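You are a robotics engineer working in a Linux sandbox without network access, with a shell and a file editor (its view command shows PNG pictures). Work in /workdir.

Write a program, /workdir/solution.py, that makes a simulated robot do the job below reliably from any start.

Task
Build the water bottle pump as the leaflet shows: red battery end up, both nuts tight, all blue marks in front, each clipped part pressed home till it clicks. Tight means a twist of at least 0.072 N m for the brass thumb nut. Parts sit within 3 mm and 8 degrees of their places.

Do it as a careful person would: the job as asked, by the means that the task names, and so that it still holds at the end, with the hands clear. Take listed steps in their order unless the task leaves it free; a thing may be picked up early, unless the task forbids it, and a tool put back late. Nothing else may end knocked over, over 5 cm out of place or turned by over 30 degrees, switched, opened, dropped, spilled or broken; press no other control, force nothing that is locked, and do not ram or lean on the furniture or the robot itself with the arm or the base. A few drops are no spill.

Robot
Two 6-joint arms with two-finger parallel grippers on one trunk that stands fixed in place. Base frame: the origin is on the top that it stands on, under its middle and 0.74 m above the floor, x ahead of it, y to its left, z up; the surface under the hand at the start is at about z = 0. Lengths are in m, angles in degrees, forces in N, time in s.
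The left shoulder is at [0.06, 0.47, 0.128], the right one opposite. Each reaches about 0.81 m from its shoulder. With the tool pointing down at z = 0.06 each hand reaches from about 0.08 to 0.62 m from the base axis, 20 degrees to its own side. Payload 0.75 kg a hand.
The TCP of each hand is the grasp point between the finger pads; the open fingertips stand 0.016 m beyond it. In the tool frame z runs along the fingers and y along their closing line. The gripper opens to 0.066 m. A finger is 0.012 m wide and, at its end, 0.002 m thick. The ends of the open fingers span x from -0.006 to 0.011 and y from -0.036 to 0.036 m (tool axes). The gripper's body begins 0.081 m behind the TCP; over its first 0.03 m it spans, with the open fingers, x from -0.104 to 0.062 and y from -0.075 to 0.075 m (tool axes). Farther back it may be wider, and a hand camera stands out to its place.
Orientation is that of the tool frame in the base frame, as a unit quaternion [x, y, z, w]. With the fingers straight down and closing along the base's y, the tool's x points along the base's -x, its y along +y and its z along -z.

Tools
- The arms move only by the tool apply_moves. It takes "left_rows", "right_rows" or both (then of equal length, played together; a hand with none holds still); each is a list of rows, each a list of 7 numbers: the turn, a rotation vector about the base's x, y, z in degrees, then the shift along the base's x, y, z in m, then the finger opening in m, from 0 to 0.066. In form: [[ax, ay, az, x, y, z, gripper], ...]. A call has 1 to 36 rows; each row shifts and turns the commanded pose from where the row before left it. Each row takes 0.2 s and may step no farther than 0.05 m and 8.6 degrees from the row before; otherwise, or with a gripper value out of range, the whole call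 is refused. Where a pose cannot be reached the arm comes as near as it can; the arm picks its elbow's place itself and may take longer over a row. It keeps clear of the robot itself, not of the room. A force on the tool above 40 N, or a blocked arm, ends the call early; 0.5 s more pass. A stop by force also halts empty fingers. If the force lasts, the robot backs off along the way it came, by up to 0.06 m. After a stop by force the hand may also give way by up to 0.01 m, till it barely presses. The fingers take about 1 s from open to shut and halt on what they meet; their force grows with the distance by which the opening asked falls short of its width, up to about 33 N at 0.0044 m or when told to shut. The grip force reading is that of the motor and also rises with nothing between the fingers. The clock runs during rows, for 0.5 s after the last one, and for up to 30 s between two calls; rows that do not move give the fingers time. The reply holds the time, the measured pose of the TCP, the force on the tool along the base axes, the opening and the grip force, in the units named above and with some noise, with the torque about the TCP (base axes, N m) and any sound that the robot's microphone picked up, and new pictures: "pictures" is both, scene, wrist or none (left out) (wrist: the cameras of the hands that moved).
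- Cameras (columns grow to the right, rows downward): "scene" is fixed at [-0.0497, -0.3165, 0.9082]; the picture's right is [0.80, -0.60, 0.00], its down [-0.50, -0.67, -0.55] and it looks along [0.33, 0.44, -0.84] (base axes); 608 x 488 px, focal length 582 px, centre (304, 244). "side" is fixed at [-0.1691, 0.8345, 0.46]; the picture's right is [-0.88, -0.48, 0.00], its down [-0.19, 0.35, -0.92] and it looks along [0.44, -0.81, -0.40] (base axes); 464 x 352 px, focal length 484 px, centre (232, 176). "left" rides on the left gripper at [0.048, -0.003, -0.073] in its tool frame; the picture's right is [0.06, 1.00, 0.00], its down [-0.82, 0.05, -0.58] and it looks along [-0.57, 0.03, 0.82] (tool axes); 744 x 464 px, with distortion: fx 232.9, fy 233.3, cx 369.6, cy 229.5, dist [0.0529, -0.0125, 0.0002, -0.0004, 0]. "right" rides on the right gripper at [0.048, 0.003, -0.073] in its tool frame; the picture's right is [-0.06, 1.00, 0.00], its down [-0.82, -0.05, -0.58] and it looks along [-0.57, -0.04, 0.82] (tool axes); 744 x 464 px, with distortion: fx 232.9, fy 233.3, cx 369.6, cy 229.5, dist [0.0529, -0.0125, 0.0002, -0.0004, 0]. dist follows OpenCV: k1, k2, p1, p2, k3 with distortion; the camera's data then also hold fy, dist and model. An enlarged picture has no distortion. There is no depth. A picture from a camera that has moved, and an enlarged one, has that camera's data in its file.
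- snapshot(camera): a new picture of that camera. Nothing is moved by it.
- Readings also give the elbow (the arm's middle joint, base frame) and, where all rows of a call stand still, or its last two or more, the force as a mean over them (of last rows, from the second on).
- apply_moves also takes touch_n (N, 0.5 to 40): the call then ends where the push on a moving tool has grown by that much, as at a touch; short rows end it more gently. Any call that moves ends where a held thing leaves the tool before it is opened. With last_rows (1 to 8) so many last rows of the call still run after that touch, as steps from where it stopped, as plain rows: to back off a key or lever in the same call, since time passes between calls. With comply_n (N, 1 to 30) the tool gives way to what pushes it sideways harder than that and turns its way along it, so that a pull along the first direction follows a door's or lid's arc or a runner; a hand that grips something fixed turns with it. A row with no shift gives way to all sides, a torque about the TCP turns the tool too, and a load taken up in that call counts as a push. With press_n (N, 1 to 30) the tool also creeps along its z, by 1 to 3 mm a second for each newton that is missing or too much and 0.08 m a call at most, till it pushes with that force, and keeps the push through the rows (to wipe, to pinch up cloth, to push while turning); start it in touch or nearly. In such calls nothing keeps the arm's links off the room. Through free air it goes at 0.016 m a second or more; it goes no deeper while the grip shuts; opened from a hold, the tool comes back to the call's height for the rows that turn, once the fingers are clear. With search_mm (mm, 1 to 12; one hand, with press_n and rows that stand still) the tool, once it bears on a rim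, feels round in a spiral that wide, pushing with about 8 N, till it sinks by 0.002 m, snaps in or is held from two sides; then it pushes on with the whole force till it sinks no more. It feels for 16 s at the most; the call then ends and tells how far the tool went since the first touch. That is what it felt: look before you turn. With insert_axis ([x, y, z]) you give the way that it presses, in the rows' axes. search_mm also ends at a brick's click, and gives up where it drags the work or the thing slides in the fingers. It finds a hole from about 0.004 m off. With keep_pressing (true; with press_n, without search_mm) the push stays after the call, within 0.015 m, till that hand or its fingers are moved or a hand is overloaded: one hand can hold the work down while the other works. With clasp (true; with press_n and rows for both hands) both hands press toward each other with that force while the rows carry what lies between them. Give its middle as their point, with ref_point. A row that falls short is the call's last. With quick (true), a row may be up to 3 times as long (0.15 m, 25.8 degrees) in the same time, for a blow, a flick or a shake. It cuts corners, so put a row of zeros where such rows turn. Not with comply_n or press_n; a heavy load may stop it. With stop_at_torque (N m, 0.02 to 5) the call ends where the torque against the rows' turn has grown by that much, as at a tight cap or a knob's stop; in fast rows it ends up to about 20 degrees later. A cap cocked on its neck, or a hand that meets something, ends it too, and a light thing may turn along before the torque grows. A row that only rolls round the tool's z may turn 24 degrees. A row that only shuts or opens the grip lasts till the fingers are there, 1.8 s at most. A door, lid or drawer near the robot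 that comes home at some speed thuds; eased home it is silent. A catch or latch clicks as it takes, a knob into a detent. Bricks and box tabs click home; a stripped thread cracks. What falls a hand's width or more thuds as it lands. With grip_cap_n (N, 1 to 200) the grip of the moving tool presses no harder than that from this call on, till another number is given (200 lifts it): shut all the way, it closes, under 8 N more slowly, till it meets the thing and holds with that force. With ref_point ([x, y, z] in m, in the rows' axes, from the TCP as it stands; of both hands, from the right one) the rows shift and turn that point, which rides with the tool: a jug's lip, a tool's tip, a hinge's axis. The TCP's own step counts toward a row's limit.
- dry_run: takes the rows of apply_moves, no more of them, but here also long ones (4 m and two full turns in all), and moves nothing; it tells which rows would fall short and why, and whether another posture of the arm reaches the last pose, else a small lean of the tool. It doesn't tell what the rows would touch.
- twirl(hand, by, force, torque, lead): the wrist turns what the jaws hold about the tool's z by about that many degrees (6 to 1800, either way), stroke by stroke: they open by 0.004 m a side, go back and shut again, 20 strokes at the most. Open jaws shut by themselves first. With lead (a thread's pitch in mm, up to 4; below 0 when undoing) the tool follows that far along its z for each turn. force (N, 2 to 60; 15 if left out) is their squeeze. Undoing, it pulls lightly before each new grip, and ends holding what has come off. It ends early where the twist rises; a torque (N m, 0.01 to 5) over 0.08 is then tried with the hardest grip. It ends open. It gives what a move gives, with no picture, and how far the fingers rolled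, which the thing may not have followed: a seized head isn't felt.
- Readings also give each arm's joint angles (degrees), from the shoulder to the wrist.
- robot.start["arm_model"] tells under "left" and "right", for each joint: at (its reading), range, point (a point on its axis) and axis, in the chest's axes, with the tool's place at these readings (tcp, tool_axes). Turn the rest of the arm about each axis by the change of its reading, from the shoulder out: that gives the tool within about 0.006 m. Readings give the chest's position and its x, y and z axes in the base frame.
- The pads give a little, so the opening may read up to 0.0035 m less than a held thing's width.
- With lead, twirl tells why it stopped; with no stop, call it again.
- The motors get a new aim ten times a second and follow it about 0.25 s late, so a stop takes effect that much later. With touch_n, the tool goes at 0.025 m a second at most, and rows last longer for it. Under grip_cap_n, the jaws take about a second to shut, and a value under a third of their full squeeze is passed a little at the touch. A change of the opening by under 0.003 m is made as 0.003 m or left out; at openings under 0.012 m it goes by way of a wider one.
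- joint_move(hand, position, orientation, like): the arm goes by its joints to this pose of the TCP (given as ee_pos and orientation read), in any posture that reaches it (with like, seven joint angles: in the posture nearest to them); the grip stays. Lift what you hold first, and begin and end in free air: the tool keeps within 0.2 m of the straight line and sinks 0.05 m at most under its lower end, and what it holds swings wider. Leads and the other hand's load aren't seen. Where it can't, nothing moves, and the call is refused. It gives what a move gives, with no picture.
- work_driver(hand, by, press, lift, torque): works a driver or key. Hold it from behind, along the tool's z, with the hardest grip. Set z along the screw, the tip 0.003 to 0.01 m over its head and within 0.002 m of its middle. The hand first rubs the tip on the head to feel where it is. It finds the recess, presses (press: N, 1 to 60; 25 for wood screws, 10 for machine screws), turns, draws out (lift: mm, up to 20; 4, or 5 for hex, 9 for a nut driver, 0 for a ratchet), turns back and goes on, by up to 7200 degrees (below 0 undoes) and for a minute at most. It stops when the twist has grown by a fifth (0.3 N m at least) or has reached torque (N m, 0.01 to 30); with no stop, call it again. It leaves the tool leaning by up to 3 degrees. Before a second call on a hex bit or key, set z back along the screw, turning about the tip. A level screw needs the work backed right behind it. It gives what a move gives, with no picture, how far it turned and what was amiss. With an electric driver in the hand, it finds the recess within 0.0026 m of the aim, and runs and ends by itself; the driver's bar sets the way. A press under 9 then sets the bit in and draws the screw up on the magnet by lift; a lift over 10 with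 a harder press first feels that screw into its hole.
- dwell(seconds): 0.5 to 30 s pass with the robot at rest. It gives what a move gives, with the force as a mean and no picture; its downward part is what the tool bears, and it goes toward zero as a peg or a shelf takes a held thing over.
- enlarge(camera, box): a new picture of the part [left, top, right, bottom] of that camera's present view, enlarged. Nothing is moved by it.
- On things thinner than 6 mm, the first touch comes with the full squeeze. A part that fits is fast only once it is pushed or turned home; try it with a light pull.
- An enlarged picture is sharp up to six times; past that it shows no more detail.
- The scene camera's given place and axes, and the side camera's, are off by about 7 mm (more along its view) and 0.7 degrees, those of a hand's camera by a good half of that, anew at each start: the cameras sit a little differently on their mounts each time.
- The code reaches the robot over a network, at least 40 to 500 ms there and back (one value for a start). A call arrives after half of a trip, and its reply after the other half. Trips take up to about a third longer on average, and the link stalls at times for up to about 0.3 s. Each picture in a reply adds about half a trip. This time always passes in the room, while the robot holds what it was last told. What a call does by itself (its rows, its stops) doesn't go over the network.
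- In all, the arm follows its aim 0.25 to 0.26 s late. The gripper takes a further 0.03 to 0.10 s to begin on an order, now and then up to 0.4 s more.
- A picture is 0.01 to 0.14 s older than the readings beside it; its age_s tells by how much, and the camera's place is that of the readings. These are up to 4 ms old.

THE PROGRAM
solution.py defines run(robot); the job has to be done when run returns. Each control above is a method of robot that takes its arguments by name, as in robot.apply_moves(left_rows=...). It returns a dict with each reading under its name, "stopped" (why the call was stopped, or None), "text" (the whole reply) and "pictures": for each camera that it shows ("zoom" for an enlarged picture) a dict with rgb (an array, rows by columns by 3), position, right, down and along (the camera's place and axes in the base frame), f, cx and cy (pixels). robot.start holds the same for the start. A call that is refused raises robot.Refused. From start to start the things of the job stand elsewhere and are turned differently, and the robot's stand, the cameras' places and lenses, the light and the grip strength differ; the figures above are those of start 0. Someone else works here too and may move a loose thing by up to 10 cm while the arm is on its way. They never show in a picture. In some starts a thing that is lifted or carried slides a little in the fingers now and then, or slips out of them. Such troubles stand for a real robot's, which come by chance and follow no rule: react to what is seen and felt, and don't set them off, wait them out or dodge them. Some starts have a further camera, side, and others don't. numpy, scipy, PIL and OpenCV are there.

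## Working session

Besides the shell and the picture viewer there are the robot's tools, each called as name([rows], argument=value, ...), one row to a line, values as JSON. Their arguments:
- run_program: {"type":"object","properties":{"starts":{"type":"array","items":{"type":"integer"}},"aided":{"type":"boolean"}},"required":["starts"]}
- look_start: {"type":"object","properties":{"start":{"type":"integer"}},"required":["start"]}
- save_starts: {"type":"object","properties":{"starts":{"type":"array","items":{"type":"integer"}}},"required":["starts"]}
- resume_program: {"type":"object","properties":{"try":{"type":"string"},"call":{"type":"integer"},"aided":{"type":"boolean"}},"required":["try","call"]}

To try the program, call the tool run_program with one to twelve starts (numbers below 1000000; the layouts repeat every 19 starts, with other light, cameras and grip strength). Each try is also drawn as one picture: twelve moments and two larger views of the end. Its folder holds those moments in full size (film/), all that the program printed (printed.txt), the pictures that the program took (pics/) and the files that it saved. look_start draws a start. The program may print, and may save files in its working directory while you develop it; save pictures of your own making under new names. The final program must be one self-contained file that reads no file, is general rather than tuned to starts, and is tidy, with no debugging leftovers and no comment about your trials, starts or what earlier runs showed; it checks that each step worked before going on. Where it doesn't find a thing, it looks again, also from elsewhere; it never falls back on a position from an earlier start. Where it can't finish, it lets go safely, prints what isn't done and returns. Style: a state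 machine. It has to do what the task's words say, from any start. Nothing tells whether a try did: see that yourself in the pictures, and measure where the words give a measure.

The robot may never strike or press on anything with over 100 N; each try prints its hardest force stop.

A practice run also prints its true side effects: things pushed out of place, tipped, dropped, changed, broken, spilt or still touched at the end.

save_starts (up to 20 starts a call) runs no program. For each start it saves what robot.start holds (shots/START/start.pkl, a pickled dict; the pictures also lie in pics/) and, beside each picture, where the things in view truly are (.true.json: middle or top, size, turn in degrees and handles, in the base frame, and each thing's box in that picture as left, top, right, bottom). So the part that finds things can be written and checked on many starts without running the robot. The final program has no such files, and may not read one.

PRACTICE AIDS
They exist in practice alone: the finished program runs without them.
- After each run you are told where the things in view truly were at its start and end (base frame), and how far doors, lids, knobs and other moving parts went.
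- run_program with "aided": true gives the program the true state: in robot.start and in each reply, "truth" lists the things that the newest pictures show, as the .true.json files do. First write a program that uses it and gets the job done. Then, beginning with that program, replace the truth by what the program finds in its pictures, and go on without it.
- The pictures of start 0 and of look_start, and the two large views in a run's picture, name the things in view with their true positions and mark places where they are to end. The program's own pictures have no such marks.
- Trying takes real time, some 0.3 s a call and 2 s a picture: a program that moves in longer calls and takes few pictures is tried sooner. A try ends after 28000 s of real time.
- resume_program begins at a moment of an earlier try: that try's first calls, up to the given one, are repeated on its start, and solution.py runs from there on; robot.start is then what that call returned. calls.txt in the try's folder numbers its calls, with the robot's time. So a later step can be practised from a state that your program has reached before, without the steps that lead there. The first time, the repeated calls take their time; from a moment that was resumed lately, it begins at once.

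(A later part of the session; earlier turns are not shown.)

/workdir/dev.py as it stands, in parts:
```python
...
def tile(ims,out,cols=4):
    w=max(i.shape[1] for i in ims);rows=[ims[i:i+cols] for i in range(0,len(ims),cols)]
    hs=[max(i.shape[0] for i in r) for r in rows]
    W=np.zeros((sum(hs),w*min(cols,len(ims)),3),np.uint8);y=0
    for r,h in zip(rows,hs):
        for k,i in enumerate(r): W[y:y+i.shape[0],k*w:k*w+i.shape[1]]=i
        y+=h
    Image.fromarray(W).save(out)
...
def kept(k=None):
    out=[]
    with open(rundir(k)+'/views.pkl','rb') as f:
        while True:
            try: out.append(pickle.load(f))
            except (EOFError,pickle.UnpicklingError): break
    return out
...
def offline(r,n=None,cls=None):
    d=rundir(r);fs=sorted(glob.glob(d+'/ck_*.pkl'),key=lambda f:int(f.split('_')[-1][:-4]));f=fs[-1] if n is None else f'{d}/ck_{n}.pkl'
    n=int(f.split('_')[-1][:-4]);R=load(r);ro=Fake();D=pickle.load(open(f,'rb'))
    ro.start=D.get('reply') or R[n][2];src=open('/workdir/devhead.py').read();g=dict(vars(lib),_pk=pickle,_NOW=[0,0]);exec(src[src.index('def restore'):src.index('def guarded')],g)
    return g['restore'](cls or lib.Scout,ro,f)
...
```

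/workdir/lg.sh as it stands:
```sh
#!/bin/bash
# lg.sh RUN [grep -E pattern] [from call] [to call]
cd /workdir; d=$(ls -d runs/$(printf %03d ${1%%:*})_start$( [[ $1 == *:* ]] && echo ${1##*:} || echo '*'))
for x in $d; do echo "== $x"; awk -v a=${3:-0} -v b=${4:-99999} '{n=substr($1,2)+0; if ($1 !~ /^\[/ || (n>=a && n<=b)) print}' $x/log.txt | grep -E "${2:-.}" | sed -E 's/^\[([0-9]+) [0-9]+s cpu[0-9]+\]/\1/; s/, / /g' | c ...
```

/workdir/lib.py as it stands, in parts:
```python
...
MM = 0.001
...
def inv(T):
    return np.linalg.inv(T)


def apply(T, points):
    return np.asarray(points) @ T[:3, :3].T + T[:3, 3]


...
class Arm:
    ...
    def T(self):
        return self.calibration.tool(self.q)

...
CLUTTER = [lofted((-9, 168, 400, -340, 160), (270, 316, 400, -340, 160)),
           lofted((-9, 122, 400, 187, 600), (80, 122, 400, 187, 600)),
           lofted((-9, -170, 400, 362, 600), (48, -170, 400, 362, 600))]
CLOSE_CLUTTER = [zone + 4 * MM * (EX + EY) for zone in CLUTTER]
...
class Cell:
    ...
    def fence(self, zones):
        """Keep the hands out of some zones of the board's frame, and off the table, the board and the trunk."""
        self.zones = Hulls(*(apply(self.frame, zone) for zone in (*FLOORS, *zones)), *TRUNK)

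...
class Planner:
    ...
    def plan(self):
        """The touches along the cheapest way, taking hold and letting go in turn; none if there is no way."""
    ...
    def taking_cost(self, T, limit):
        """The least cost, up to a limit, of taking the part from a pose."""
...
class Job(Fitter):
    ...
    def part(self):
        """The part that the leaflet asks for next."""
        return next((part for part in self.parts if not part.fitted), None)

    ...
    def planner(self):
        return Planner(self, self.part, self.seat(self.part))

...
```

```bash
cd /workdir; W=230 ./lg.sh 47:106 'STATE|plan|shove|inspect|TROUBLE|identified' 150 215 | head -50; W=200 ./lg.sh 47:111 . 235 290 | head -90
```

```text
== runs/047_start106
151 STATE checking battery 
156 STATE going_on battery 
156 STATE locating head 
161 inspect head 0.75 [0.75 0.75 0.75] [1.43 -0.01 -1.56] [-1.0 0.0 0.0]
161 STATE taking head 
161 shove head 0.665 [17.0 0.21 0.0] -24.724 l(45,25 t15@60 x@81 p98 c0 o6.5)
168 STATE locating head 
172 inspect head 0.203 [0.09 0.2 0.11] [11.83 0.54 -2.01] [-0.47 -0.09 0.88]
174 identified head
174 TROUBLE the head was not where it was expected
174 STATE recovering head 
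176 STATE locating head 
181 inspect head 0.747 [0.75 0.75 0.74] [1.41 -0.03 -2.26] [-0.99 0.16 -0.0]
181 STATE taking head 
181 plan head inf
181 TROUBLE there is no way to bring the head to its seat
181 STATE recovering head 
183 STATE locating head 
187 inspect head 0.731 [0.72 0.72 0.74] [0.16 -0.32 -0.03] [-1.0 -0.0 -0.0]
187 STATE taking head 
187 plan head inf
187 TROUBLE there is no way to bring the head to its seat
187 STATE recovering head 
189 STATE locating head 
193 inspect head 0.673 [0.69 0.67 0.68] [0.02 0.07 0.04] [-1.0 -0.0 -0.0]
193 STATE taking head 
193 plan head inf
193 TROUBLE there is no way to bring the head to its seat
193 STATE recovering head 
195 STATE locating head 
200 inspect head 0.69 [0.67 0.69 0.67] [0.11 0.04 -0.12] [-1.0 -0.0 -0.0]
200 STATE taking head 
200 plan head inf
200 TROUBLE there is no way to bring the head to its seat
200 STATE recovering head 
202 STATE locating head 
206 inspect head 0.649 [0.64 0.64 0.65] [0.01 0.02 -0.34] [-1.0 0.0 0.0]
206 STATE taking head 
206 plan head inf
206 TROUBLE there is no way to bring the head to its seat
206 STATE recovering head 
208 STATE locating head 
212 inspect head 0.69 [0.68 0.68 0.68] [-0.19 -0.13 0.2] [-1.0 -0.0 -0.0]
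212 STATE taking head 
212 plan head inf
212 TROUBLE there is no way to bring the head to its seat
212 STATE recovering head 
214 STATE locating head 
== runs/047_start111
235 STATE going_on head 
235 STATE locating motor 
239 inspect motor 0.672 [0.65 0.66 0.66] [0.68 1.89 -3.24] [-1.0 -0.0 -0.0]
239 STATE taking motor 
239 plan motor 1.832 l(26,11 t45@-7 x@-7 p45 c0.0 o7.0) l(34,9 t45@-89 x@91 p45 c0.0 o3.0)
239 TROUBLE the left arm has no clear way
239 STATE recovering motor 
240    > dwell {'seconds': 0.5} None []
241    > dwell {'seconds': 0.5} None []
241 STATE locating motor 
245 inspect motor 0.66 [0.65 0.64 0.64] [-0.05 0.14 0.07] [-1.0 -0.0 -0.0]
245 STATE taking motor 
245 plan motor 1.858 l(26,11 t45@-7 x@-7 p45 c0.0 o7.0) l(34,9 t45@-89 x@91 p45 c0.0 o3.0)
245 TROUBLE the left arm has no clear way
245 STATE recovering motor 
246    > dwell {'seconds': 0.5} None []
247    > dwell {'seconds': 0.5} None []
247 STATE locating motor 
251 inspect motor 0.659 [0.66 0.64 0.67] [0.1 0.02 0.02] [-1.0 0.0 -0.0]
251 STATE taking motor 
251 plan motor 1.923 l(26,11 t45@-7 x@-7 p45 c0.0 o7.0) l(34,9 t45@-89 x@91 p45 c0.0 o3.0)
251 TROUBLE the left arm has no clear way
251 STATE recovering motor 
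252    > dwell {'seconds': 0.5} None []
253    > dwell {'seconds': 0.5} None []
253 STATE locating motor 
257 inspect motor 0.632 [0.63 0.64 0.64] [-0.1 -0.22 0.26] [-1.0 -0.0 -0.0]
257 STATE taking motor 
257 plan motor 1.926 l(26,11 t45@-7 x@-7 p45 c0.0 o7.0) l(34,9 t45@-89 x@91 p45 c0.0 o3.0)
257 TROUBLE the left arm has no clear way
257 STATE recovering motor 
258    > dwell {'seconds': 0.5} None []
259    > dwell {'seconds': 0.5} None []
259 STATE locating motor 
263 inspect motor 0.632 [0.64 0.64 0.64] [-0.02 0.01 0.04] [-1.0 -0.0 -0.0]
263 STATE taking motor 
263 plan motor 1.981 l(26,11 t45@-7 x@-7 p45 c0.0 o7.0) l(34,9 t45@-89 x@91 p45 c0.0 o3.0)
263 TROUBLE the left arm has no clear way
263 STATE recovering motor 
264    > dwell {'seconds': 0.5} None []
265    > dwell {'seconds': 0.5} None []
265 STATE locating motor 
269 inspect motor 0.641 [0.64 0.64 0.65] [0.03 0.07 -0.09] [-1.0 -0.0 -0.0]
269 STATE taking motor 
269 plan motor 2.016 l(26,11 t45@-7 x@-7 p45 c0.0 o7.0) l(34,9 t45@-89 x@91 p45 c0.0 o3.0)
269 TROUBLE the left arm has no clear way
269 STATE recovering motor 
270    > dwell {'seconds': 0.5} None []
271    > dwell {'seconds': 0.5} None []
271 STATE locating motor 
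275 inspect motor 0.67 [0.67 0.66 0.66] [-0.14 -0.01 -0.21] [-1.0 0.0 -0.0]
275 STATE taking motor 
275 plan motor 2.084 l(26,11 t45@-7 x@-7 p45 c0.0 o7.0) l(34,9 t45@-89 x@91 p45 c0.0 o3.0)
275 TROUBLE the left arm has no clear way
275 STATE recovering motor 
276    > dwell {'seconds': 0.5} None []
277    > dwell {'seconds': 0.5} None []
277 STATE locating motor 
281 inspect motor 0.638 [0.63 0.63 0.62] [-0.01 0.3 0.06] [-1.0 -0.0 -0.0]
281 STATE taking motor 
281 plan motor 2.131 l(26,11 t45@-7 x@-7 p45 c0.0 o7.0) l(34,9 t45@-89 x@91 p45 c0.0 o3.0)
281 TROUBLE the left arm has no clear way
281 STATE recovering motor 
282    > dwell {'seconds': 0.5} None []
283    > dwell {'seconds': 0.5} None []
283 STATE locating motor 
287 inspect motor 0.6 [0.61 0.6 0.6] [0.27 0.04 0.31] [-1.0 0.0 -0.0]
287 STATE taking motor 
287 plan motor 2.185 l(26,11 t45@-7 x@-7 p45 c0.0 o7.0) l(34,9 t45@-89 x@91 p45 c0.0 o3.0)
287 TROUBLE the left arm has no clear way
287 STATE recovering motor 
288    > dwell {'seconds': 0.5} None []
289    > dwell {'seconds': 0.5} None []
289 STATE locating motor 
```

```bash
cd /workdir; cat src/f_cell.py; cat devhead.py dev.py
```

```text
# ---------------------------------------------------------------------------
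# The work cell: what is in the way, and how the hands get about and look
# ---------------------------------------------------------------------------

FLOORS = [lofted((-9, -900, 900, -900, 900), (-300, -900, 900, -900, 900)),
          lofted((0, -155, 115, -310, 310), (-99, -155, 115, -310, 310))]
# The leaflet and the bins beside the board, with room to spare and, for a part in a corner, with less of it.
CLUTTER = [lofted((-9, 168, 400, -340, 160), (270, 316, 400, -340, 160)),
           lofted((-9, 122, 400, 187, 600), (80, 122, 400, 187, 600)),
           lofted((-9, -170, 400, 362, 600), (48, -170, 400, 362, 600))]
CLOSE_CLUTTER = [zone + 4 * MM * (EX + EY) for zone in CLUTTER]
UNSEEN = lofted((-9, -400, 400, -600, 600), (150, -400, 400, -600, 600))
TRUNK = [lofted((0, -60, 60, -60, 60), (900, -160, 60, -160, 160)),
         *(lofted((0, -100, 135, y - 85, y + 85), (100, -100, 120, y - 70, y + 70)) for y in (-470, 470))]
FOREARM_RADIUS = 0.05
GAZE = unit(np.array([0, -0.5, 1]))


def attitudes(*tilts):
    """Tool poses that lean from straight down by each tilt, every way and with every roll."""
    return np.array([turn(EZ, way) @ turn(EX, tilt) @ turn(EZ, roll - way) @ pose(DOWN)
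                     for tilt in tilts for way in range(0, 360 if tilt else 1, 30) for roll in range(0, 360, 20)])


STEEP, SHALLOW = attitudes(0, 15, 30, 45), attitudes(40, 55, 70)


class Obstacles:
    CELL = 0.016

    def __init__(self, points, zones):
        cells, self.cell_of = np.unique(np.round(points / self.CELL), axis=0, return_inverse=True)
        self.points, self.cells, self.zones = points, cells * self.CELL, zones

    def gap_to(self, thing, points, T, enough):
        """How far a thing at the pose T, with its own points, is from the obstacles; `enough` at the most."""
        R, p = T[:3, :3], T[:3, 3]
        gap = min(enough, self.zones.distance(apply(T, points)).min())
        if gap > -3 * MM:
            near = thing.distance((self.cells - p) @ R) < gap + 0.87 * self.CELL
            if near.any():
                gap = min(gap, thing.distance((self.points[near[self.cell_of.ravel()]] - p) @ R).min())
        return gap

    def hand_gap(self, T, opening, enough=0.02):
        hand = hand_hulls(round(opening / MM))
        return self.gap_to(hand, hand.points, T, enough)

    def body_gap(self, body, enough=0.02):
        return self.gap_to(body.shape, body.shape.hull[::3], body.T, enough)

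    def forearm_gap(self, arm, q):
        forearm = arm.forearm(q)
        return min(self.zones.distance(forearm).min(), norm(self.cells - forearm[:, None]).min()) - FOREARM_RADIUS

    def arm_gap(self, arm, q, enough=0.02):
        """The same for an arm at the readings q, with what it holds."""
        T = arm.calibration.tool(q)
        gap = self.hand_gap(T, max(arm.opening, arm.width), min(self.forearm_gap(arm, q), enough))
        return self.body_gap(Body(arm.part.shape, T @ arm.hold), gap) if arm.part else gap


class Cell:
    """The arms, the board with the pump's base (its pose is `frame`) and the parts.

    `doubted` are the places at which a close look did not show the present part."""

    def __init__(self, robot):
        self.robot = robot
        self.arms = [Arm(robot, "left"), Arm(robot, "right")]
        self.parts = [Part(KINDS[name].shape, None, name, shift(0, y * MM, z * MM)) for name, y, z in STEPS]
        self.fixtures, self.frame, self.zones, self.doubted = [], None, None, []

    def lay_out(self, frame):
        self.frame = frame
        self.fixtures = [Body(shape, frame) for shape in (BOARD, BASE, *HOLDERS)]
        self.fence([*CLUTTER, UNSEEN])

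    def fence(self, zones):
        """Keep the hands out of some zones of the board's frame, and off the table, the board and the trunk."""
        self.zones = Hulls(*(apply(self.frame, zone) for zone in (*FLOORS, *zones)), *TRUNK)

    @property
    def base(self):
        return self.fixtures[1]

    def other(self, arm):
        return self.arms[arm is self.arms[0]]

    def bodies(self, without=()):
        """The fixtures and those parts whose places are known and that no hand holds."""
        held = [arm.part for arm in self.arms]
        return self.fixtures + [part for part in self.parts if part.T is not None and part not in (*held, *without)]

    def obstacles(self, without=(), arm=None):
        """What the hands have to keep off; for a given arm that includes the other one."""
        points = [apply(body.T, body.shape.hull) for body in self.bodies(without)[1:]]
        if arm:
            other = self.other(arm)
            points.append(apply(other.T, other.hand.shape.points))
            points += [ball(point, FOREARM_RADIUS) for point in other.forearm(other.q)]
            if other.part and other.part not in without:
                points.append(apply(other.T @ other.hold, other.part.shape.hull))
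        return Obstacles(np.vstack(points), self.zones)

    def route(self, arm, q, obstacles, flare):
        """Joint readings that lead clear of everything to q, by as low a way as there is, or None.

        The room that is kept grows away from both ends, by `flare` for each radian."""
        def leg_is_clear(a, b):
            length = np.abs(b - a) @ [0.6, 0.6, 0.45, 0.25, 0.25, 0.12]
            for t in sorted(spaced(length, 0.02), key=lambda t: abs(t - 0.5)):
                here = a + t * (b - a)
                needed = min(0.018, *(gap - 1.5 * MM + flare * np.abs(here - end).max() for end, gap in ends))
                if obstacles.arm_gap(arm, here, needed) < needed:
                    return False
            return True

        def raised(end):
            T, above = arm.calibration.tool(end), [(0.0, end)]
            inward = unit((arm.chain.shoulder - T[:3, 3]) * [1, 1, 0])
            for height, pull in itertools.product((0.03, 0.06, 0.1, 0.15, 0.22), (0, 0.6, -0.4)):
                over, room = arm.joints(shift(*(height * (EZ + pull * inward))) @ T)
                if room > 2 * DEG:
                    above.append((height * (1 + abs(pull)), over))
            waist_out = np.eye(6)[0] * np.sign(arm.chain.shoulder[1]) * 12 * DEG
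            above += [(cost + 0.12, over + waist_out) for cost, over in above[:5:4]]
            return above

        ends = [(end, obstacles.arm_gap(arm, end, 0.3 * flare + 3 * MM)) for end in (arm.q, q)]
        pairs = sorted(itertools.product(raised(arm.q), raised(q)), key=lambda pair: pair[0][0] + pair[1][0])
        checked, ends_only, by_home = {}, [], [self.home(arm)]
        for between, ((_, a), (_, b)) in itertools.product((ends_only, by_home), pairs):
            for leg in ((arm.q, a), (b, q), *itertools.pairwise([a, *between, b])):
                key = tuple(map(id, leg))
                if key not in checked:
                    checked[key] = leg_is_clear(*leg)
                if not checked[key]:
                    break
            else:
                return [a, *between, b, q]
        return None

    def travel(self, arm, goals, must=True):
        """Take the arm to the first of some joint readings that it can get to; tell whether it got to one."""
        obstacles = self.obstacles(arm=arm)
        for flare, q in itertools.product((0.03, 0.012), itertools.islice(goals, 6)):
            if path := self.route(arm, q, obstacles, flare):
                arm.follow(path)
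                return True
        if must:
            raise Trouble(f"the {arm.name} arm has no clear way")
        return False

    def home(self, arm):
        return arm.joints(pose(DOWN, (0.29, arm.chain.shoulder[1], 0.25)))[0]

    def park(self, arm):
        if not arm.part and np.abs(arm.q - self.home(arm)).max() > 8 * DEG:
            self.travel(arm, [self.home(arm)])

    def viewpoints(self, arm, target, distance, leans):
        """Tool poses and joint readings at which the hand's camera sees the target past the fingers."""
        poses = leans.copy()
        poses[:, :3, 3] = target - leans[:, :3, :3] @ apply(arm.calibration.mount, distance * GAZE)
        q, room = arm.joints(poses)
        return poses[room > 4 * DEG], q[room > 4 * DEG]

    def calibrate(self, arm, count=12):
        """Learn the arm's errors from views of the base, each chosen to tell as much as possible."""
        calibration, known = arm.calibration, self.frame @ shift(z=0.045)
        target, tried, misses = apply(self.frame, 0.06 * EZ), [], 0
        floor, greys = apply(self.frame, level_grid((-0.14, 0.1), (-0.16, 0.16), 0.01)), []
        obstacles = self.obstacles(arm=arm)
        for attempt in range(2 * count):
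            unsure = len(calibration.sightings) < 3
            choices = np.vstack([self.viewpoints(arm, target, distance, STEEP[(attempt + k) % 5::5])[1]
                                 for k, distance in enumerate((0.32, 0.36) if unsure else (0.23, 0.28, 0.35))])
            merits = [np.linalg.slogdet(calibration.doubt(q, known[:3, 3]))[1] - 0.8 * np.abs(q - arm.q).max()
                      - sum(5 * (np.abs(q - old).max() < 0.5) for old in tried) for q in choices]
            self.travel(arm, (q for q in choices[np.argsort(merits)[::-1]] if obstacles.arm_gap(arm, q) > 0.015))
            tried.append(arm.q)
            doubt = calibration.doubt(arm.q, known[:3, 3]) + spread_of(0.7 + 0.5 * misses, 2 + 6 * misses)
            reach, seen = 1.8 * np.sqrt(np.trace(doubt[3:, 3:])), known
            for reach in [reach, 0.012] if reach > 0.015 else [reach]:
                frame = seen @ inv(known) @ self.frame
                view = arm.view(ball(apply(frame, 0.06 * EZ), 0.068 + reach))
                fit = fit_bodies([view], [Body(body.shape, frame) for body in self.fixtures], seen, doubt, reach,
                                 tries=8 if reach > 0.01 else 2, guesses=40 if reach > 0.01 else 4)
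                seen, doubt = fit.T, spread_of(2, 8)
            trace("calibrate", arm.name, reach / MM, fit.score, twist_between(known, fit.T) / UNITS)
            misses = min(misses + 1, 4) if fit.score < 0.5 else 0
            if not misses:
                calibration.add(arm.q, inv(view.T) @ fit.T, known, fit.spread)
                greys.extend(view.colours(floor[view.shows(floor)]))
                if len(calibration.sightings) >= count and norm(fit.T[:3, 3] - known[:3, 3]) < 2 * MM:
                    arm.grey = np.median(greys, axis=0)
                    return
        raise Trouble(f"the {arm.name} arm could not be calibrated")

# ---- development only ----
import pickle as _pk, time as _tm, sys as _sys
cv2.setNumThreads(1)
_LOG = open('log.txt', 'w', buffering=1)
_NOW = [0, 0]
UNITS = np.array([DEG] * 3 + [MM] * 3)
def log(*a):
    print(f'[{_NOW[0]} {_NOW[1]:.0f}s cpu{_tm.process_time():.0f}]', *[np.round(x, 2).tolist() if isinstance(x, np.ndarray) else round(float(x), 3) if isinstance(x, (float, np.floating)) else x for x in a], file=_LOG)
trace = log
class Rec:
    def __init__(s, robot):
        s._r = robot; s.start = robot.start; s.Refused = robot.Refused
        s._f = open('rec.pkl', 'wb'); s.n = 0; s.spent = {}; s.truth = {}
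        s._put('start', {}, robot.start)
    def _put(s, name, kw, r):
        s.last = r
        if "left_ee_pos" in r: s.full = r
        r = dict(r)
        _NOW[:] = s.n, r.get('time_s', _NOW[1])
        r['pictures'] = {c: dict(p, rgb=None) for c, p in r.get('pictures', {}).items()}
        _pk.dump((name, kw, r), s._f); s._f.flush()
    def __getattr__(s, name):
        f = getattr(s._r, name)
        def call(**kw):
            t = _tm.time()
            r = f(**kw)
            s.n += 1
            c = s.spent.setdefault(name, [0, 0]); c[0] += 1; c[1] = round(c[1] + _tm.time() - t, 2)
            s._put(name, kw, r)
            if r.get('stopped') or 'heard' in r or name not in ('apply_moves', 'enlarge') or len(kw) > 1 and name == 'apply_moves':
                log('   >', name, {k: v for k, v in kw.items() if 'rows' not in k and k not in ('position', 'like', 'orientation')}, r.get('stopped'), [l for l in r['text'].splitlines() if not l.startswith(('left_', 'right_', 'chest', 'time_s'))])
            return r
        return call
_VIEWS = open('views.pkl', 'wb')
def keep(views, *tag):
    _pk.dump(dict(tag=tag, call=_NOW[0], views=[dict(T=v.T, f=v.f, centre=v.centre, grey=v.grey, png=cv2.imencode('.png', v.rgb)[1], clear=cv2.imencode('.png', (v.clear * 255).astype(np.uint8))[1], tag=tag) for v in views]), _VIEWS); _VIEWS.flush()
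_SKIP = ("force", "torque", 'robot', 'arms', 'parts', 'fixtures', 'zones', 'chain', 'calibration', 'part', 'reply', 'q', 'width', 'shape')
def checkpoint(c, name):
    own = lambda o: {k: v for k, v in vars(o).items() if k not in _SKIP and type(v).__module__ in ('builtins', 'numpy') and not callable(v)}
    _pk.dump(dict(reply={k: v for k, v in c.robot.full.items() if k not in ("pictures", "truth")}, cell=own(c), base=c.base.T if c.fixtures else None, parts=[own(p) for p in c.parts], arms=[(dict(own(a), grasp=a.grasp and vars(a.grasp)), own(a.calibration), vars(a.chain), a.part and c.parts.index(a.part)) for a in c.arms]), open(f'ck_{_NOW[0]}.pkl', 'wb'))
    return ''
def restore(cls, robot, path):
    d = _pk.load(open(path, 'rb'))
    s0 = _pk.load(open('/workdir/shots/1/start.pkl', 'rb'))
    robot.start = {**s0, **robot.start, 'arm_model': s0['arm_model'], 'pictures': s0['pictures']}
    robot.n = _NOW[0] = int(path.split('_')[-1][:-4])
    c = cls(robot); vars(c).update(d['cell']); c.lay_out(c.frame); c.fence(CLUTTER)
    if d.get('base') is not None: c.base.T = d['base']
    for p, v in zip(c.parts, d['parts']): vars(p).update(v, seat=p.seat)
    for a, (v, w, ch, i) in zip(c.arms, d['arms']):
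        vars(a).update(v); vars(a.calibration).update(w); vars(a.chain).update(ch); a.grasp = a.grasp and Grasp(**a.grasp); a.note(robot.start); a.part = None if i is None else c.parts[i]
    return c
def guarded(f):
    def g(robot):
        import traceback
        try: f(robot)
        except Exception as e:
            log(traceback.format_exc()); print('EXC', repr(e)[:150])
    return g
def describe(t):
    if t is None: return 'held'
    z = t.tool[:3, 2]; x = t.tool[:3, 0]
    return f"{t.arm.name[0]}({t.tool[0,3]*100:.0f},{t.tool[1,3]*100:.0f} t{angle(z,-EZ)/DEG:.0f}@{np.arctan2(z[1],z[0])/DEG:.0f} x@{np.arctan2(x[1],x[0])/DEG:.0f} p{angle(t.grasp.T[:3,2],-EZ)/DEG:.0f} c{t.grasp.cost} o{(t.opening-t.grasp.width)*500:.1f})"
import pickle,glob,os,json,sys
import numpy as np, cv2
from PIL import Image
from lib import *
np.set_printoptions(precision=2,suppress=True,linewidth=200)
def rundir(k):
    if os.path.isdir(str(k)): return k
    if k in (None,'last'): return sorted(glob.glob('/workdir/runs/*'),key=os.path.getmtime)[-1]
    k=str(k)
    if ':' in k:
        a,b=k.split(':'); return sorted(glob.glob(f'/workdir/runs/{int(a):03d}_start{b}'))[0]
    return sorted(glob.glob(f'/workdir/runs/{int(k):03d}_*'))[0]
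def load(k=None):
    d=rundir(k); out=[]
    with open(d+'/rec.pkl','rb') as f:
        while True:
            try: out.append(pickle.load(f))
            except EOFError: break
    return out
def chains(s=None):
    s=s or pickle.load(open('/workdir/shots/1/start.pkl','rb'))
    return {h:Chain(s['arm_model'][h],np.array(s['chest position'])) for h in ('left','right')}
def rd(r,h='left'): return pose(Rotation.from_quat(r[h+'_orientation']).as_matrix(),r[h+'_ee_pos'])
def loadp(k=None):
    """records with lazily loaded pictures: p['file']"""
    d=rundir(k);R=load(k)
    import collections
    G=collections.defaultdict(dict)
    for f in glob.glob(d+'/pics/*.png'):
        n,c=os.path.basename(f)[:-4].split('_',1);G[int(n)][c]=f
    ns=iter(sorted(G))
    for n,kw,r in R:
        if r['pictures']:
            g=G[next(ns,None)]
            for c,p in r['pictures'].items(): p['file']=g.get(c)
    return R
def pic(p):
    return dict(p,rgb=np.array(Image.open(p['file']).convert('RGB')))
def draw(view,bodies,others=(),crop=True,size=460,col=(255,255,0),pad=25):
    E=visible_edges(view,bodies,others,most=3000)
    px=view.project(E[0]);px=px[view.shows(E[0])] if len(px) else px;H,W=view.clear.shape
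    l,t,r,b=0,0,W,H
    if crop and len(px):
        l,r=int(max(0,px.real.min()-pad)),int(min(W,px.real.max()+pad));t,b=int(max(0,px.imag.min()-pad)),int(min(H,px.imag.max()+pad))
    s=size/max(r-l,b-t)
    im=(255*(view.rgb[t:b,l:r]/255.)**0.7).astype(np.uint8)
    im=cv2.resize(im,None,fx=s,fy=s,interpolation=cv2.INTER_CUBIC if s>1 else cv2.INTER_AREA)
    for p in px:
        x,y=int((p.real+.5-l)*s),int((p.imag+.5-t)*s)
        if 0<=x<im.shape[1] and 0<=y<im.shape[0]: im[y:y+1+(size>500),x:x+2]=col
    return im
def tile(ims,out,cols=4):
    w=max(i.shape[1] for i in ims);rows=[ims[i:i+cols] for i in range(0,len(ims),cols)]
    hs=[max(i.shape[0] for i in r) for r in rows]
    W=np.zeros((sum(hs),w*min(cols,len(ims)),3),np.uint8);y=0
    for r,h in zip(rows,hs):
        for k,i in enumerate(r): W[y:y+i.shape[0],k*w:k*w+i.shape[1]]=i
        y+=h
    Image.fromarray(W).save(out)
def undist(p):
    p=pic(p) if p.get('rgb') is None else p
    if 'dist' not in p: return p
    K=np.array([[p['f'],0,p['cx']-.5],[0,p['fy'],p['cy']-.5],[0,0,1]]);K2=K.copy();K2[1,1]=p['f']
    return dict(p,rgb=cv2.undistort(p['rgb'],K,p['dist'],None,K2))
U6=np.array([DEG]*3+[MM]*3)
def trueframe(s): return shift(.345,.035 if int(s)%19 in(4,6,9,12,17,18) else .085,.009)
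def ortho(v,T,a,b,ra,rb,res,grid=10,gam=.55):
    """plane through T's origin spanned by axes a (right), b (up); mm"""
    x,y=np.meshgrid(np.arange(*ra,res),np.arange(rb[1],rb[0],-res))
    im=sample(v.rgb,v.project(apply(T,(x[...,None]*a+y[...,None]*b)*MM)));im=(255*(im/255.)**gam).astype(np.uint8);o=im.copy()
    for u in range(-(-ra[0]//grid)*grid,ra[1],grid):
        c=int((u-ra[0])/res);cv2.line(o,(c,0),(c,len(o)),(255,255,0));cv2.putText(im,str(u),(c-10,12),0,.38,(0,255,255))
    for u in range(-(-rb[0]//grid)*grid,rb[1],grid):
        c=int((rb[1]-u)/res);cv2.line(o,(0,c),(o.shape[1],c),(255,255,0));cv2.putText(im,str(u),(0,c-2),0,.38,(0,255,255))
    return cv2.addWeighted(im,.8,o,.2,0)
import lib
lib.trace=lambda *a:None;lib.UNITS=UNITS=U6;lib.keep=lambda *a:None
def kept(k=None):
    out=[]
    with open(rundir(k)+'/views.pkl','rb') as f:
        while True:
            try: out.append(pickle.load(f))
            except (EOFError,pickle.UnpicklingError): break
    return out
def asview(d):
    c=d['centre']+.5+.5j;v=View(dict(rgb=cv2.imdecode(d['png'],1),f=d['f'],cx=c.real,cy=c.imag),d['T'])
    v.clear=cv2.imdecode(d['clear'],0).astype(np.float32)/255;v.levels[0]*=v.clear[...,None];v.tag=d['tag'];v.grey=d.get('grey',0);return v
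def describe(t):
    if t is None: return 'held'
    z = t.tool[:3, 2]; x = t.tool[:3, 0]
    return f"{t.arm.name[0]}({t.tool[0,3]*100:.0f},{t.tool[1,3]*100:.0f} t{angle(z,-EZ)/DEG:.0f}@{np.arctan2(z[1],z[0])/DEG:.0f} x@{np.arctan2(x[1],x[0])/DEG:.0f} p{angle(t.grasp.T[:3,2],-EZ)/DEG:.0f} c{t.grasp.cost} o{(t.opening-t.grasp.width)*500:.1f})"
lib.describe=describe
class Fake:
    Refused=ValueError
def offline(r,n=None,cls=None):
    d=rundir(r);fs=sorted(glob.glob(d+'/ck_*.pkl'),key=lambda f:int(f.split('_')[-1][:-4]));f=fs[-1] if n is None else f'{d}/ck_{n}.pkl'
    n=int(f.split('_')[-1][:-4]);R=load(r);ro=Fake();D=pickle.load(open(f,'rb'))
    ro.start=D.get('reply') or R[n][2];src=open('/workdir/devhead.py').read();g=dict(vars(lib),_pk=pickle,_NOW=[0,0]);exec(src[src.index('def restore'):src.index('def guarded')],g)
    return g['restore'](cls or lib.Scout,ro,f)
def truecell(s,cls=None,seed=None):
    from tru import things
    ro=Fake();ro.start=pickle.load(open('/workdir/shots/1/start.pkl','rb'));c=(cls or lib.Job)(ro);c.lay_out(trueframe(s));c.fence(CLUTTER)
    N={'board':'circuit'}
    for t in things(s):
        n=t['name'].split()[-1];n=N.get(n,n) if 'parts' not in t['name'] else ''
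        p=next((p for p in c.parts if p.name==n and p.T is None),None)
        if p:
            tl=t.get('tilt',0);tl=tl if tl>60 else 0
            p.T=shift(*t['centre'])@turn(EZ,t['yaw']+90)@turn(EY,-tl*(-1 if n=='motor' and 'FLIP' not in os.environ else 1))@shift(*-p.shape.middle)
            if n=='spout':
                Ts=[p.T@shift(*p.shape.middle)@turn(EZ,a)@shift(*-p.shape.middle) for a in range(-25,26)]
                g=[c.zones.distance(apply(T,p.shape.hull)).min() for T in Ts];p.T=shift(z=max(0,-max(g)))@Ts[np.argmax(g)] if tl else p.T
            if 5<t.get('tilt',0)<60: p.T[2,3]=.009
    for a in c.arms:
        if seed is not None: a.calibration.adopt(np.random.default_rng([seed,s,len(a.name)]).normal(size=18)*a.calibration.DOUBT*np.r_[np.ones(6)*.8,np.ones(6)*.4,np.zeros(6)])
        a.q=c.home(a)
    return c
```

```bash
cd /workdir; cat src/c_tkinds.py; grep -n -A12 '^CLUTTER' src/*.py | head -40; ls runs/047_start106/film runs/047_start106/*.pkl | tr '\n' ' '
```

```text
FINGERTIP = np.array([2.5, 0, 15.7]) * MM
DOWN = np.diag([-1.0, 1.0, -1.0])


@dataclass(eq=False)
class Grasp:
    """The tool's pose in a part's frame; only a `final` grasp will do for fitting the part."""
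    T: np.ndarray
    width: float
    cost: float
    final: bool

    @property
    def is_pinch(self):
        return self.width < 5.5 * MM


def grasps(point, width, bites, pitches, facings=(0,), final=True, offset=2, axis=EZ, cost=0.0):
    """Grasps of a point (mm) that the fingertips pass by each bite, pitched either way from an axis."""
    return [Grasp(pose(swing(EZ, axis), np.array(point) * MM) @ turn(EZ, facing) @ turn(EY, pitch) @ pose(DOWN)
                  @ shift(-offset * MM, 0, bite * MM - FINGERTIP[2]), width * MM, cost + 0.25 * rank, final)
            for rank, bite in enumerate(bites) for facing in facings
            for pitch in sorted({*pitches, *np.negative(pitches)})]


def pinches(*settings):
    """Grasps of the shell's wall at its round sides, each by its pitch and the fingertips' x and depth (mm).

    They go only so deep that the inner finger, which widens toward its root, stays clear of the rim."""
    return [Grasp(way_round @ shift(0, 44.5 * MM, SHELL.high[2]) @ turn(EZ, facing) @ shift(x * MM, 0, -depth * MM)
                  @ turn(EY, pitch) @ pose(DOWN) @ shift(*-FINGERTIP), 5 * MM, 0.12 * rank, False)
            for rank, (pitch, x, depth) in enumerate(settings) for facing in (0, 180) for way_round in SHELL_TURNS]


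@dataclass(eq=False)
class Kind:
    """What there is to know of a kind of part.

    `cue` is the paint that gives it away (None: only its edges do), `tilts` are the ways in which it may be found,
    `rests` those in which it may be put down, and `entry` is how far above its seat (mm) it first meets the pump.
    A part that clips in has `pushes`, the ways of setting the fingertips on it.
    Some parts can be `passed` from hand to hand."""
    shape: Shape
    cue: str
    tilts: tuple
    rests: tuple
    entry: float
    grasps: list
    pushes: list = ()
    round: bool = True
    passed: bool = False


def pushes(height, opening, facings=(0,)):
    return grasps((0, 0, height), opening, (0,), (0, 10), facings, offset=2.5)


def asides(heights, width, bites, ends=None):
    """Grasps for turning a round part over or getting it out of a corner: at each height, or else by its ends."""
    choices = [grasp for rank, height in enumerate(heights)
               for grasp in grasps((0, 0, height), width, bites, TURNING, final=False, cost=0.3 * (rank > 0))]
    if ends:
        choices += grasps((0, 0, np.mean(ends)), np.ptp(ends), (2, -2), (0,), (0, 180), final=False, axis=EY, cost=0.3)
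    return choices


FLATS, BROADSIDES = (90, 270), (0, 15, 35, 145, 165, 180, 195, 215, 325, 345)
UPRIGHT, TURNING = (0, 15, 30, 45), (40, 50, 70, 90, 110, 130, 140, 165)
KINDS = dict(
    valve=Kind(VALVE, "red", (0, 25, 90, 180), (0, 90), 6.1,
               grasps((0, 0, 9.5), 15, (3,), UPRIGHT) + asides((6,), 15, (3,))),
    battery=Kind(BATTERY, "red", (0, 90, 180), (0, 90), 14,
                 grasps((0, 0, 54), 17.8, (7, 3.5), UPRIGHT) + asides((32, 16, 48), 17.8, (4,))),
    head=Kind(HEAD, "cream", (0, 25, 90, 155, 180), (0, 90), 8.5,
              grasps((0, 0, 13), 26, (7, 4), UPRIGHT) + asides((11,), 26, (7, 3), (0, 22.1)), pushes(22.1, 16)),
    motor=Kind(MOTOR, None, (0, 90, 180), (90,), 5.4,
               grasps((0, 0, 26), 24, (7, 4), UPRIGHT) + asides((22, 13, 31), 24, (6, 3), (0, 38.8)), pushes(38.8, 13)),
    spacer=Kind(SPACER, None, (0, 90), (0, 90), 77,
                grasps((0, 0, 57), 11.9, (7, 3), (0, 15, 30)) + asides((45, 22), 11.9, (3.5, 2))),
    circuit=Kind(CIRCUIT, "green", (0,), (0,), 10,
                 grasps((0, 0, 0.8), 40.1, (7, 0.5), (0, 15), FLATS)
                 + grasps((0, 0, 6), 13.8, (3,), (0, 20), (0, 180), final=False), round=False),
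    nut=Kind(NUT, "brass", (0, 90), (0, 90), 8.5,
             grasps((0, 0, 6), 14.5, (4,), (0,), offset=0)
             + grasps((0, 0, 6.5), 14.5, (3, 1.5), (0, 20, 40, 50), final=False)
             + asides((5,), 14.5, (3, 1.5))),
    shell=Kind(SHELL, "dark", (0, -90), (0, 180), 85,
               grasps((0, 0, 82), 57, (7,), UPRIGHT, FLATS)
               + grasps((0, 0, 14), 57, (7,), (135, 150), FLATS, final=False)
               + pinches((-40, 7.5, 7.4), (30, -7, 6.7), (-46, 7.9, 5.3),
                         (38, -7.6, 4), (-54, 9.5, 3), (46, -9.8, 2.4)),
               pushes(94.4, 64, (56, 124, 236, 304)), round=False, passed=True),
    lid=Kind(LID, "dark", (0, 180), (0,), 5.9,
             grasps((0, 0, 12), 57, (2.5,), (0, 15, 30), FLATS), pushes(18, 34, FLATS), round=False),
    spout=Kind(SPOUT, None, (0, 90, -90, 130, -130), (90, -90), 7.75,
               grasps((0, 0, 31), 6.9, (4,), (0, 15, 30), (90,))
               + grasps((0, 0, 31), 6.9, (4,), (0, 15, 30), (270,), cost=0.3)
               + grasps((0, 0, 32), 6.9, (4,), (45,), FLATS)
               + grasps((0, 0, 13), 14.7, (4.5, 3), (90, 105, 120), BROADSIDES, final=False)
               + grasps((0, 38, 46.3), 6.9, (3.5, 1.8), (45, 65, 85, 125), BROADSIDES, final=False, axis=SPOUT_ARM),
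               grasps((0, 0, 30), 6.9, (4,), (0,), FLATS, offset=0), round=False, passed=True),
    ring=Kind(RING, "sky", (0, 25, 90), (0,), 8.3, grasps((0, 0, 5), 32, (3, 1.8), UPRIGHT)),
    key=Kind(KEY, None, (0, 30, 90, 180), (0, 90), 5.5,
             grasps((0, 0, 10), 23.5, (2.5, 1.5), UPRIGHT) + asides((10,), 23.5, (3,)), pushes(14, 13)))

# The leaflet's steps: each part and its seat in the base's frame.
STEPS = [("valve", 11, 41), ("battery", -15.5, 40.1), ("head", 11, 46.5), ("motor", 11, 63.2), ("spacer", 34, 39.95),
         ("spacer", -34, 39.95), ("circuit", 0, 107.4), ("nut", 34, 109), ("nut", -34, 109), ("shell", 0, 33.95),
         ("lid", 0, 122.45), ("spout", 26, 140.7), ("ring", -16, 140.45), ("key", -16, 143.25)]


@dataclass(eq=False)
class Part(Body):
    """A part of the kit; its pose is None while it is not known."""
    name: str
    seat: np.ndarray
    pushed: int = 0
    strokes: int = 0
    secured: bool = False
    fitted: bool = False
    mark_seen: bool = False

    @property
    def kind(self):
        return KINDS[self.name]
src/f_cell.py:10:CLUTTER = [lofted((-9, 168, 400, -340, 160), (270, 316, 400, -340, 160)),
src/f_cell.py-11-           lofted((-9, 122, 400, 187, 600), (80, 122, 400, 187, 600)),
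src/f_cell.py-12-           lofted((-9, -170, 400, 362, 600), (48, -170, 400, 362, 600))]
src/f_cell.py-13-CLOSE_CLUTTER = [zone + 4 * MM * (EX + EY) for zone in CLUTTER]
src/f_cell.py-14-UNSEEN = lofted((-9, -400, 400, -600, 600), (150, -400, 400, -600, 600))
src/f_cell.py-15-TRUNK = [lofted((0, -60, 60, -60, 60), (900, -160, 60, -160, 160)),
src/f_cell.py-16-         *(lofted((0, -100, 135, y - 85, y + 85), (100, -100, 120, y - 70, y + 70)) for y in (-470, 470))]
src/f_cell.py-17-FOREARM_RADIUS = 0.05
src/f_cell.py-18-GAZE = unit(np.array([0, -0.5, 1]))
src/f_cell.py-19-
src/f_cell.py-20-
src/f_cell.py-21-def attitudes(*tilts):
src/f_cell.py-22-    """Tool poses that lean from straight down by each tilt, every way and with every roll."""
--
src/g_find.py:10:CLUTTER_POINTS = [Hulls(zone).points for zone in CLUTTER]
src/g_find.py-11-STANDS = [points[points[:, 2] < 0.12] for points in (Hulls(zone).points for zone in TRUNK)]
src/g_find.py-12-
src/g_find.py-13-
src/g_find.py-14-def floor_height(frame, point):
src/g_find.py-15-    """The height of the board or, beside it, of the table."""
src/g_find.py-16-    return frame[2, 3] - BOARD_TOP * (BOARD.distance(apply(inv(frame), [point]) * [1, 1, 0])[0] > 1 * MM)
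src/g_find.py-17-
src/g_find.py-18-
src/g_find.py-19-def floor_scale(view, frame):
src/g_find.py-20-    """Pixels per metre on the board in the middle of a view."""
src/g_find.py-21-    return view.f * view.ray(complex(*view.clear.shape[::-1]) / 2)[2] / (frame[2, 3] - view.eye[2])
src/g_find.py-22-
runs/047_start106/ck_0.pkl runs/047_start106/ck_111.pkl runs/047_start106/ck_113.pkl runs/047_start106/ck_118.pkl runs/047_start106/ck_123.pkl runs/047_start106/ck_133.pkl runs/047_start106/ck_149.pkl runs/047_start106/ck_151.pkl runs/047_start106/ck_156.pkl runs/047_start106/ck_161.pkl runs/047_start106/ck_168.pkl runs/047_start106/ck_174.pkl runs/047_start106/ck_176.pkl runs/047_start106/ck_181.pkl runs/047_start106/ck_183.pkl runs/047_start106/ck_187.pkl runs/047_start106/ck_189.pkl runs/047_start106/ck_193.pkl runs/047_start106/ck_195.pkl runs/047_start106/ck_200.pkl runs/047_start106/ck_202.pkl runs/047_start106/ck_206.pkl runs/047_start106/ck_208.pkl runs/047_start106/ck_212.pkl runs/047_start106/ck_214.pkl runs/047_start106/ck_218.pkl runs/047_start106/ck_220.pkl runs/047_start106/ck_224.pkl runs/047_start106/ck_226.pkl runs/047_start106/ck_230.pkl runs/047_start106/ck_232.pkl runs/047_start106/ck_236.pkl runs/047_start106/ck_238.pkl runs/047_start106/ck_242.pkl runs/047_start106/ck_244.pkl runs/047_start106/ck_248.pkl runs/047_start106/ck_250.pkl runs/047_start106/ck_254.pkl runs/047_start106/ck_256.pkl runs/047_start106/ck_260.pkl runs/047_start106/ck_262.pkl runs/047_start106/ck_266.pkl runs/047_start106/ck_268.pkl runs/047_start106/ck_61.pkl runs/047_start106/ck_80.pkl runs/047_start106/ck_85.pkl runs/047_start106/ck_96.pkl runs/047_start106/rec.pkl runs/047_start106/views.pkl  runs/047_start106/film: 00_0s.png 01_26s.png 02_55s.png 03_96s.png 04_120s.png 05_169s.png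 06_214s.png 07_267s.png 08_340s.png 09_470s.png 10_585s.png 11_734s.png 
```

```bash
cd /workdir; export OMP_NUM_THREADS=1 OPENBLAS_NUM_THREADS=1; python3 - <<'E'
from dev import *
K=[k for k in kept('47:106') if 157<=k['call']<=182]
ims=[]
for k in K:
    print(k['call'],k['tag'][:2] if k['tag'][0]!='identify' else 'identify')
    for v in k['views']:
        im=cv2.imdecode(v['png'],1); s=400/max(im.shape[:2]); ims.append(cv2.resize((255*(im/255.)**.7).astype(np.uint8),None,fx=s,fy=s))
im=np.array(Image.open('runs/047_start106/film/11_734s.png').convert('RGB'));print(im.shape)
ims.append(cv2.resize(im[80:280,220:420],None,fx=2,fy=2))
tile(ims,'v/a.png',4)
E
```

```text
161 ('inspect', 'head')
172 ('inspect', 'head')
174 identify
181 ('inspect', 'head')
(400, 640, 3)
```

View /workdir/v/a.png

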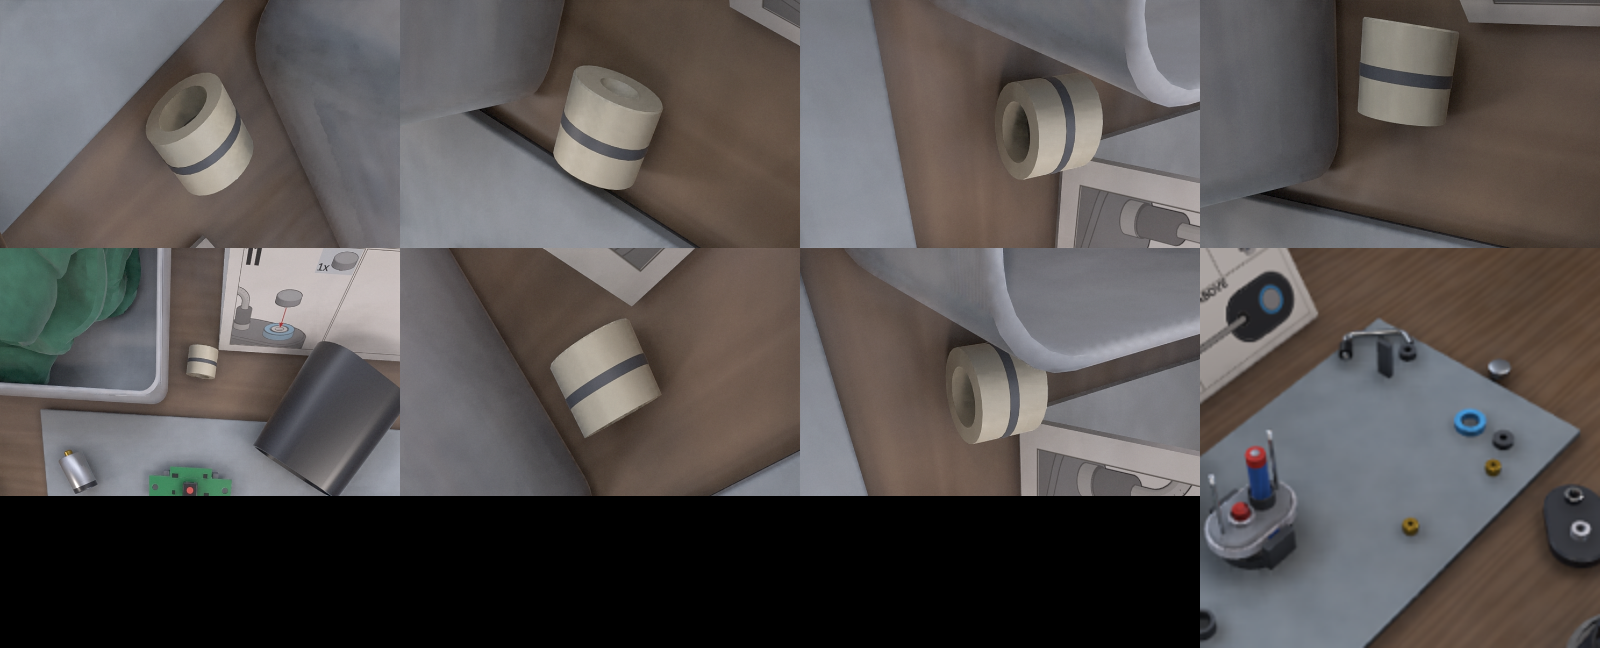

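```bash
cd /workdir; export OMP_NUM_THREADS=1 OPENBLAS_NUM_THREADS=1; for d in runs/*_start{11,30,49,68,87,106}; do echo $d; grep -E "(plan|shove|inspect) head" $d/log.txt 2>/dev/null | head -4 | cut -c1-260; done; python3 - <<'E'
from dev import *
import time
lib.trace=lambda *a:print(*a)
for n in (161,181):
  for Z in (CLUTTER,CLOSE_CLUTTER):
    c=offline('47:106',n,lib.Job);c.fence(Z);p=c.planner()
    print(n,apply(inv(c.frame),c.part.middle)/MM,c.part.T[:3,2],p.taking_cost(c.part.T,9))
    p=c.planner();p.plan()
E
```

```text
runs/013_start11
runs/026_start30
[167 332s cpu27] inspect head 0.691 [0.51, 0.64, 0.66] [1.21, 0.05, -2.03] [-1.0, 0.0, 0.0]
[167 332s cpu28] plan head inf
[174 342s cpu29] inspect head 0.65 [0.64, 0.66, 0.65] [0.02, -0.37, 0.02] [-1.0, -0.0, -0.0]
[174 342s cpu30] plan head inf
runs/031_start30
runs/032_start49
[163 296s cpu23] inspect head 0.8 [0.8, 0.79, 0.79] [0.63, 1.09, -1.25] [-1.0, 0.0, 0.0]
[163 296s cpu24] plan head inf
[169 305s cpu25] inspect head 0.509 [0.49, 0.49, 0.49] [0.16, -0.09, 0.18] [-1.0, -0.0, 0.0]
[169 305s cpu27] plan head 3.738 l(47,24 t15@90 x@0 p90 c0.0 o2.5) l(23,11 t0@150 x@-120 p90 c0.0 o7.0) l(23,10 t45@60 x@-120 p45 c0.0 o7.0) l(22,11 t45@-15 x@-15 p45 c0.0 o7.0) l(23,11 t0@0 x@105 p0 c0.0 o7.0) l(34,9 t0@0 x@-89 p0 c0.0 o3.0)
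runs/037_start68
[160 303s cpu37] inspect head 0.552 [0.44, 0.55, 0.54] [5.21, 1.06, -5.34] [-1.0, -0.05, 0.05]
[160 303s cpu40] plan head 4.294 l(50,25 t13@76 x@-90 p90 c0.55 o7.0) l(25,11 t0@150 x@150 p90 c0.55 o7.0) l(24,11 t45@60 x@60 p45 c0.0 o7.0) l(16,6 t45@-150 x@30 p45 c0.0 o7.0) l(15,5 t0@0 x@90 p0 c0.0 o7.0) l(36,10 t0@0 x@-90 p0 c0.0 o3.0)
[170 328s cpu42] inspect head 0.5 [0.33, 0.48, 0.47] [-4.75, -0.66, 6.14] [-1.0, -0.0, 0.0]
[170 328s cpu45] plan head 4.815 l(50,25 t15@90 x@-90 p90 c0.55 o4.5) l(25,11 t0@150 x@150 p90 c0.55 o7.0) l(24,11 t45@60 x@60 p45 c0.0 o7.0) l(16,6 t45@-150 x@30 p45 c0.0 o7.0) l(15,5 t0@0 x@90 p0 c0.0 o7.0) l(36,10 t0@0 x@-90 p0 c0.0 o3.0)
runs/044_start87
[165 336s cpu25] inspect head 0.516 [0.52, 0.49, 0.44] [3.86, 0.79, -6.12] [-0.99, 0.14, 0.05]
[165 336s cpu26] plan head 4.066 l(47,23 t8@69 x@89 p90 c0.55 o7.0) l(23,10 t0@70 x@-110 p90 c0.55 o7.0) l(22,10 t45@-20 x@160 p45 c0.0 o7.0) l(22,10 t45@-15 x@-15 p45 c0.0 o7.0) l(23,10 t0@0 x@105 p0 c0.0 o7.0) l(33,8 t0@0 x@-91 p0 c0.0 o3.0)
[174 355s cpu27] inspect head 0.738 [0.32, 0.72, 0.74] [-3.06, -0.44, 3.72] [-1.0, -0.0, 0.0]
[174 355s cpu29] plan head 4.868 l(47,23 t15@89 x@-91 p90 c0.55 o2.5) l(23,10 t0@70 x@70 p90 c0.55 o7.0) l(22,10 t45@-20 x@160 p45 c0.0 o7.0) l(22,10 t45@-15 x@-15 p45 c0.0 o7.0) l(23,10 t0@0 x@105 p0 c0.0 o7.0) l(33,8 t0@0 x@-91 p0 c0.0 o3.0)
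runs/047_start106
[161 311s cpu31] inspect head 0.75 [0.75, 0.75, 0.75] [1.43, -0.01, -1.56] [-1.0, 0.0, 0.0]
[161 311s cpu37] shove head 0.665 [17.0, 0.21, 0.0] -24.724 l(45,25 t15@60 x@81 p98 c0 o6.5)
[172 337s cpu38] inspect head 0.203 [0.09, 0.2, 0.11] [11.83, 0.54, -2.01] [-0.47, -0.09, 0.88]
[181 351s cpu39] inspect head 0.747 [0.75, 0.75, 0.74] [1.41, -0.03, -2.26] [-0.99, 0.16, -0.0]
161 [137.71 162.96   2.49] [1.   0.01 0.  ] 9
plan head inf
161 [137.71 162.96   2.49] [1.   0.01 0.  ] 0.8336538342333917
plan head 3.608554077860036 l(48,25 t15@91 x@1 p90 c0.0 o2.5) l(24,11 t0@150 x@-120 p90 c0.0 o7.0) l(24,11 t45@60 x@-120 p45 c0.0 o7.0) l(23,11 t45@-15 x@-15 p45 c0.0 o7.0) l(24,11 t0@0 x@105 p0 c0.0 o7.0) l(35,10 t0@0 x@-90 p0 c0.0 o3.0)
181 [161.58 159.61   3.7 ] [ 1.   -0.08 -0.  ] 9
plan head inf
181 [161.58 159.61   3.7 ] [ 1.   -0.08 -0.  ] 9
plan head inf
```

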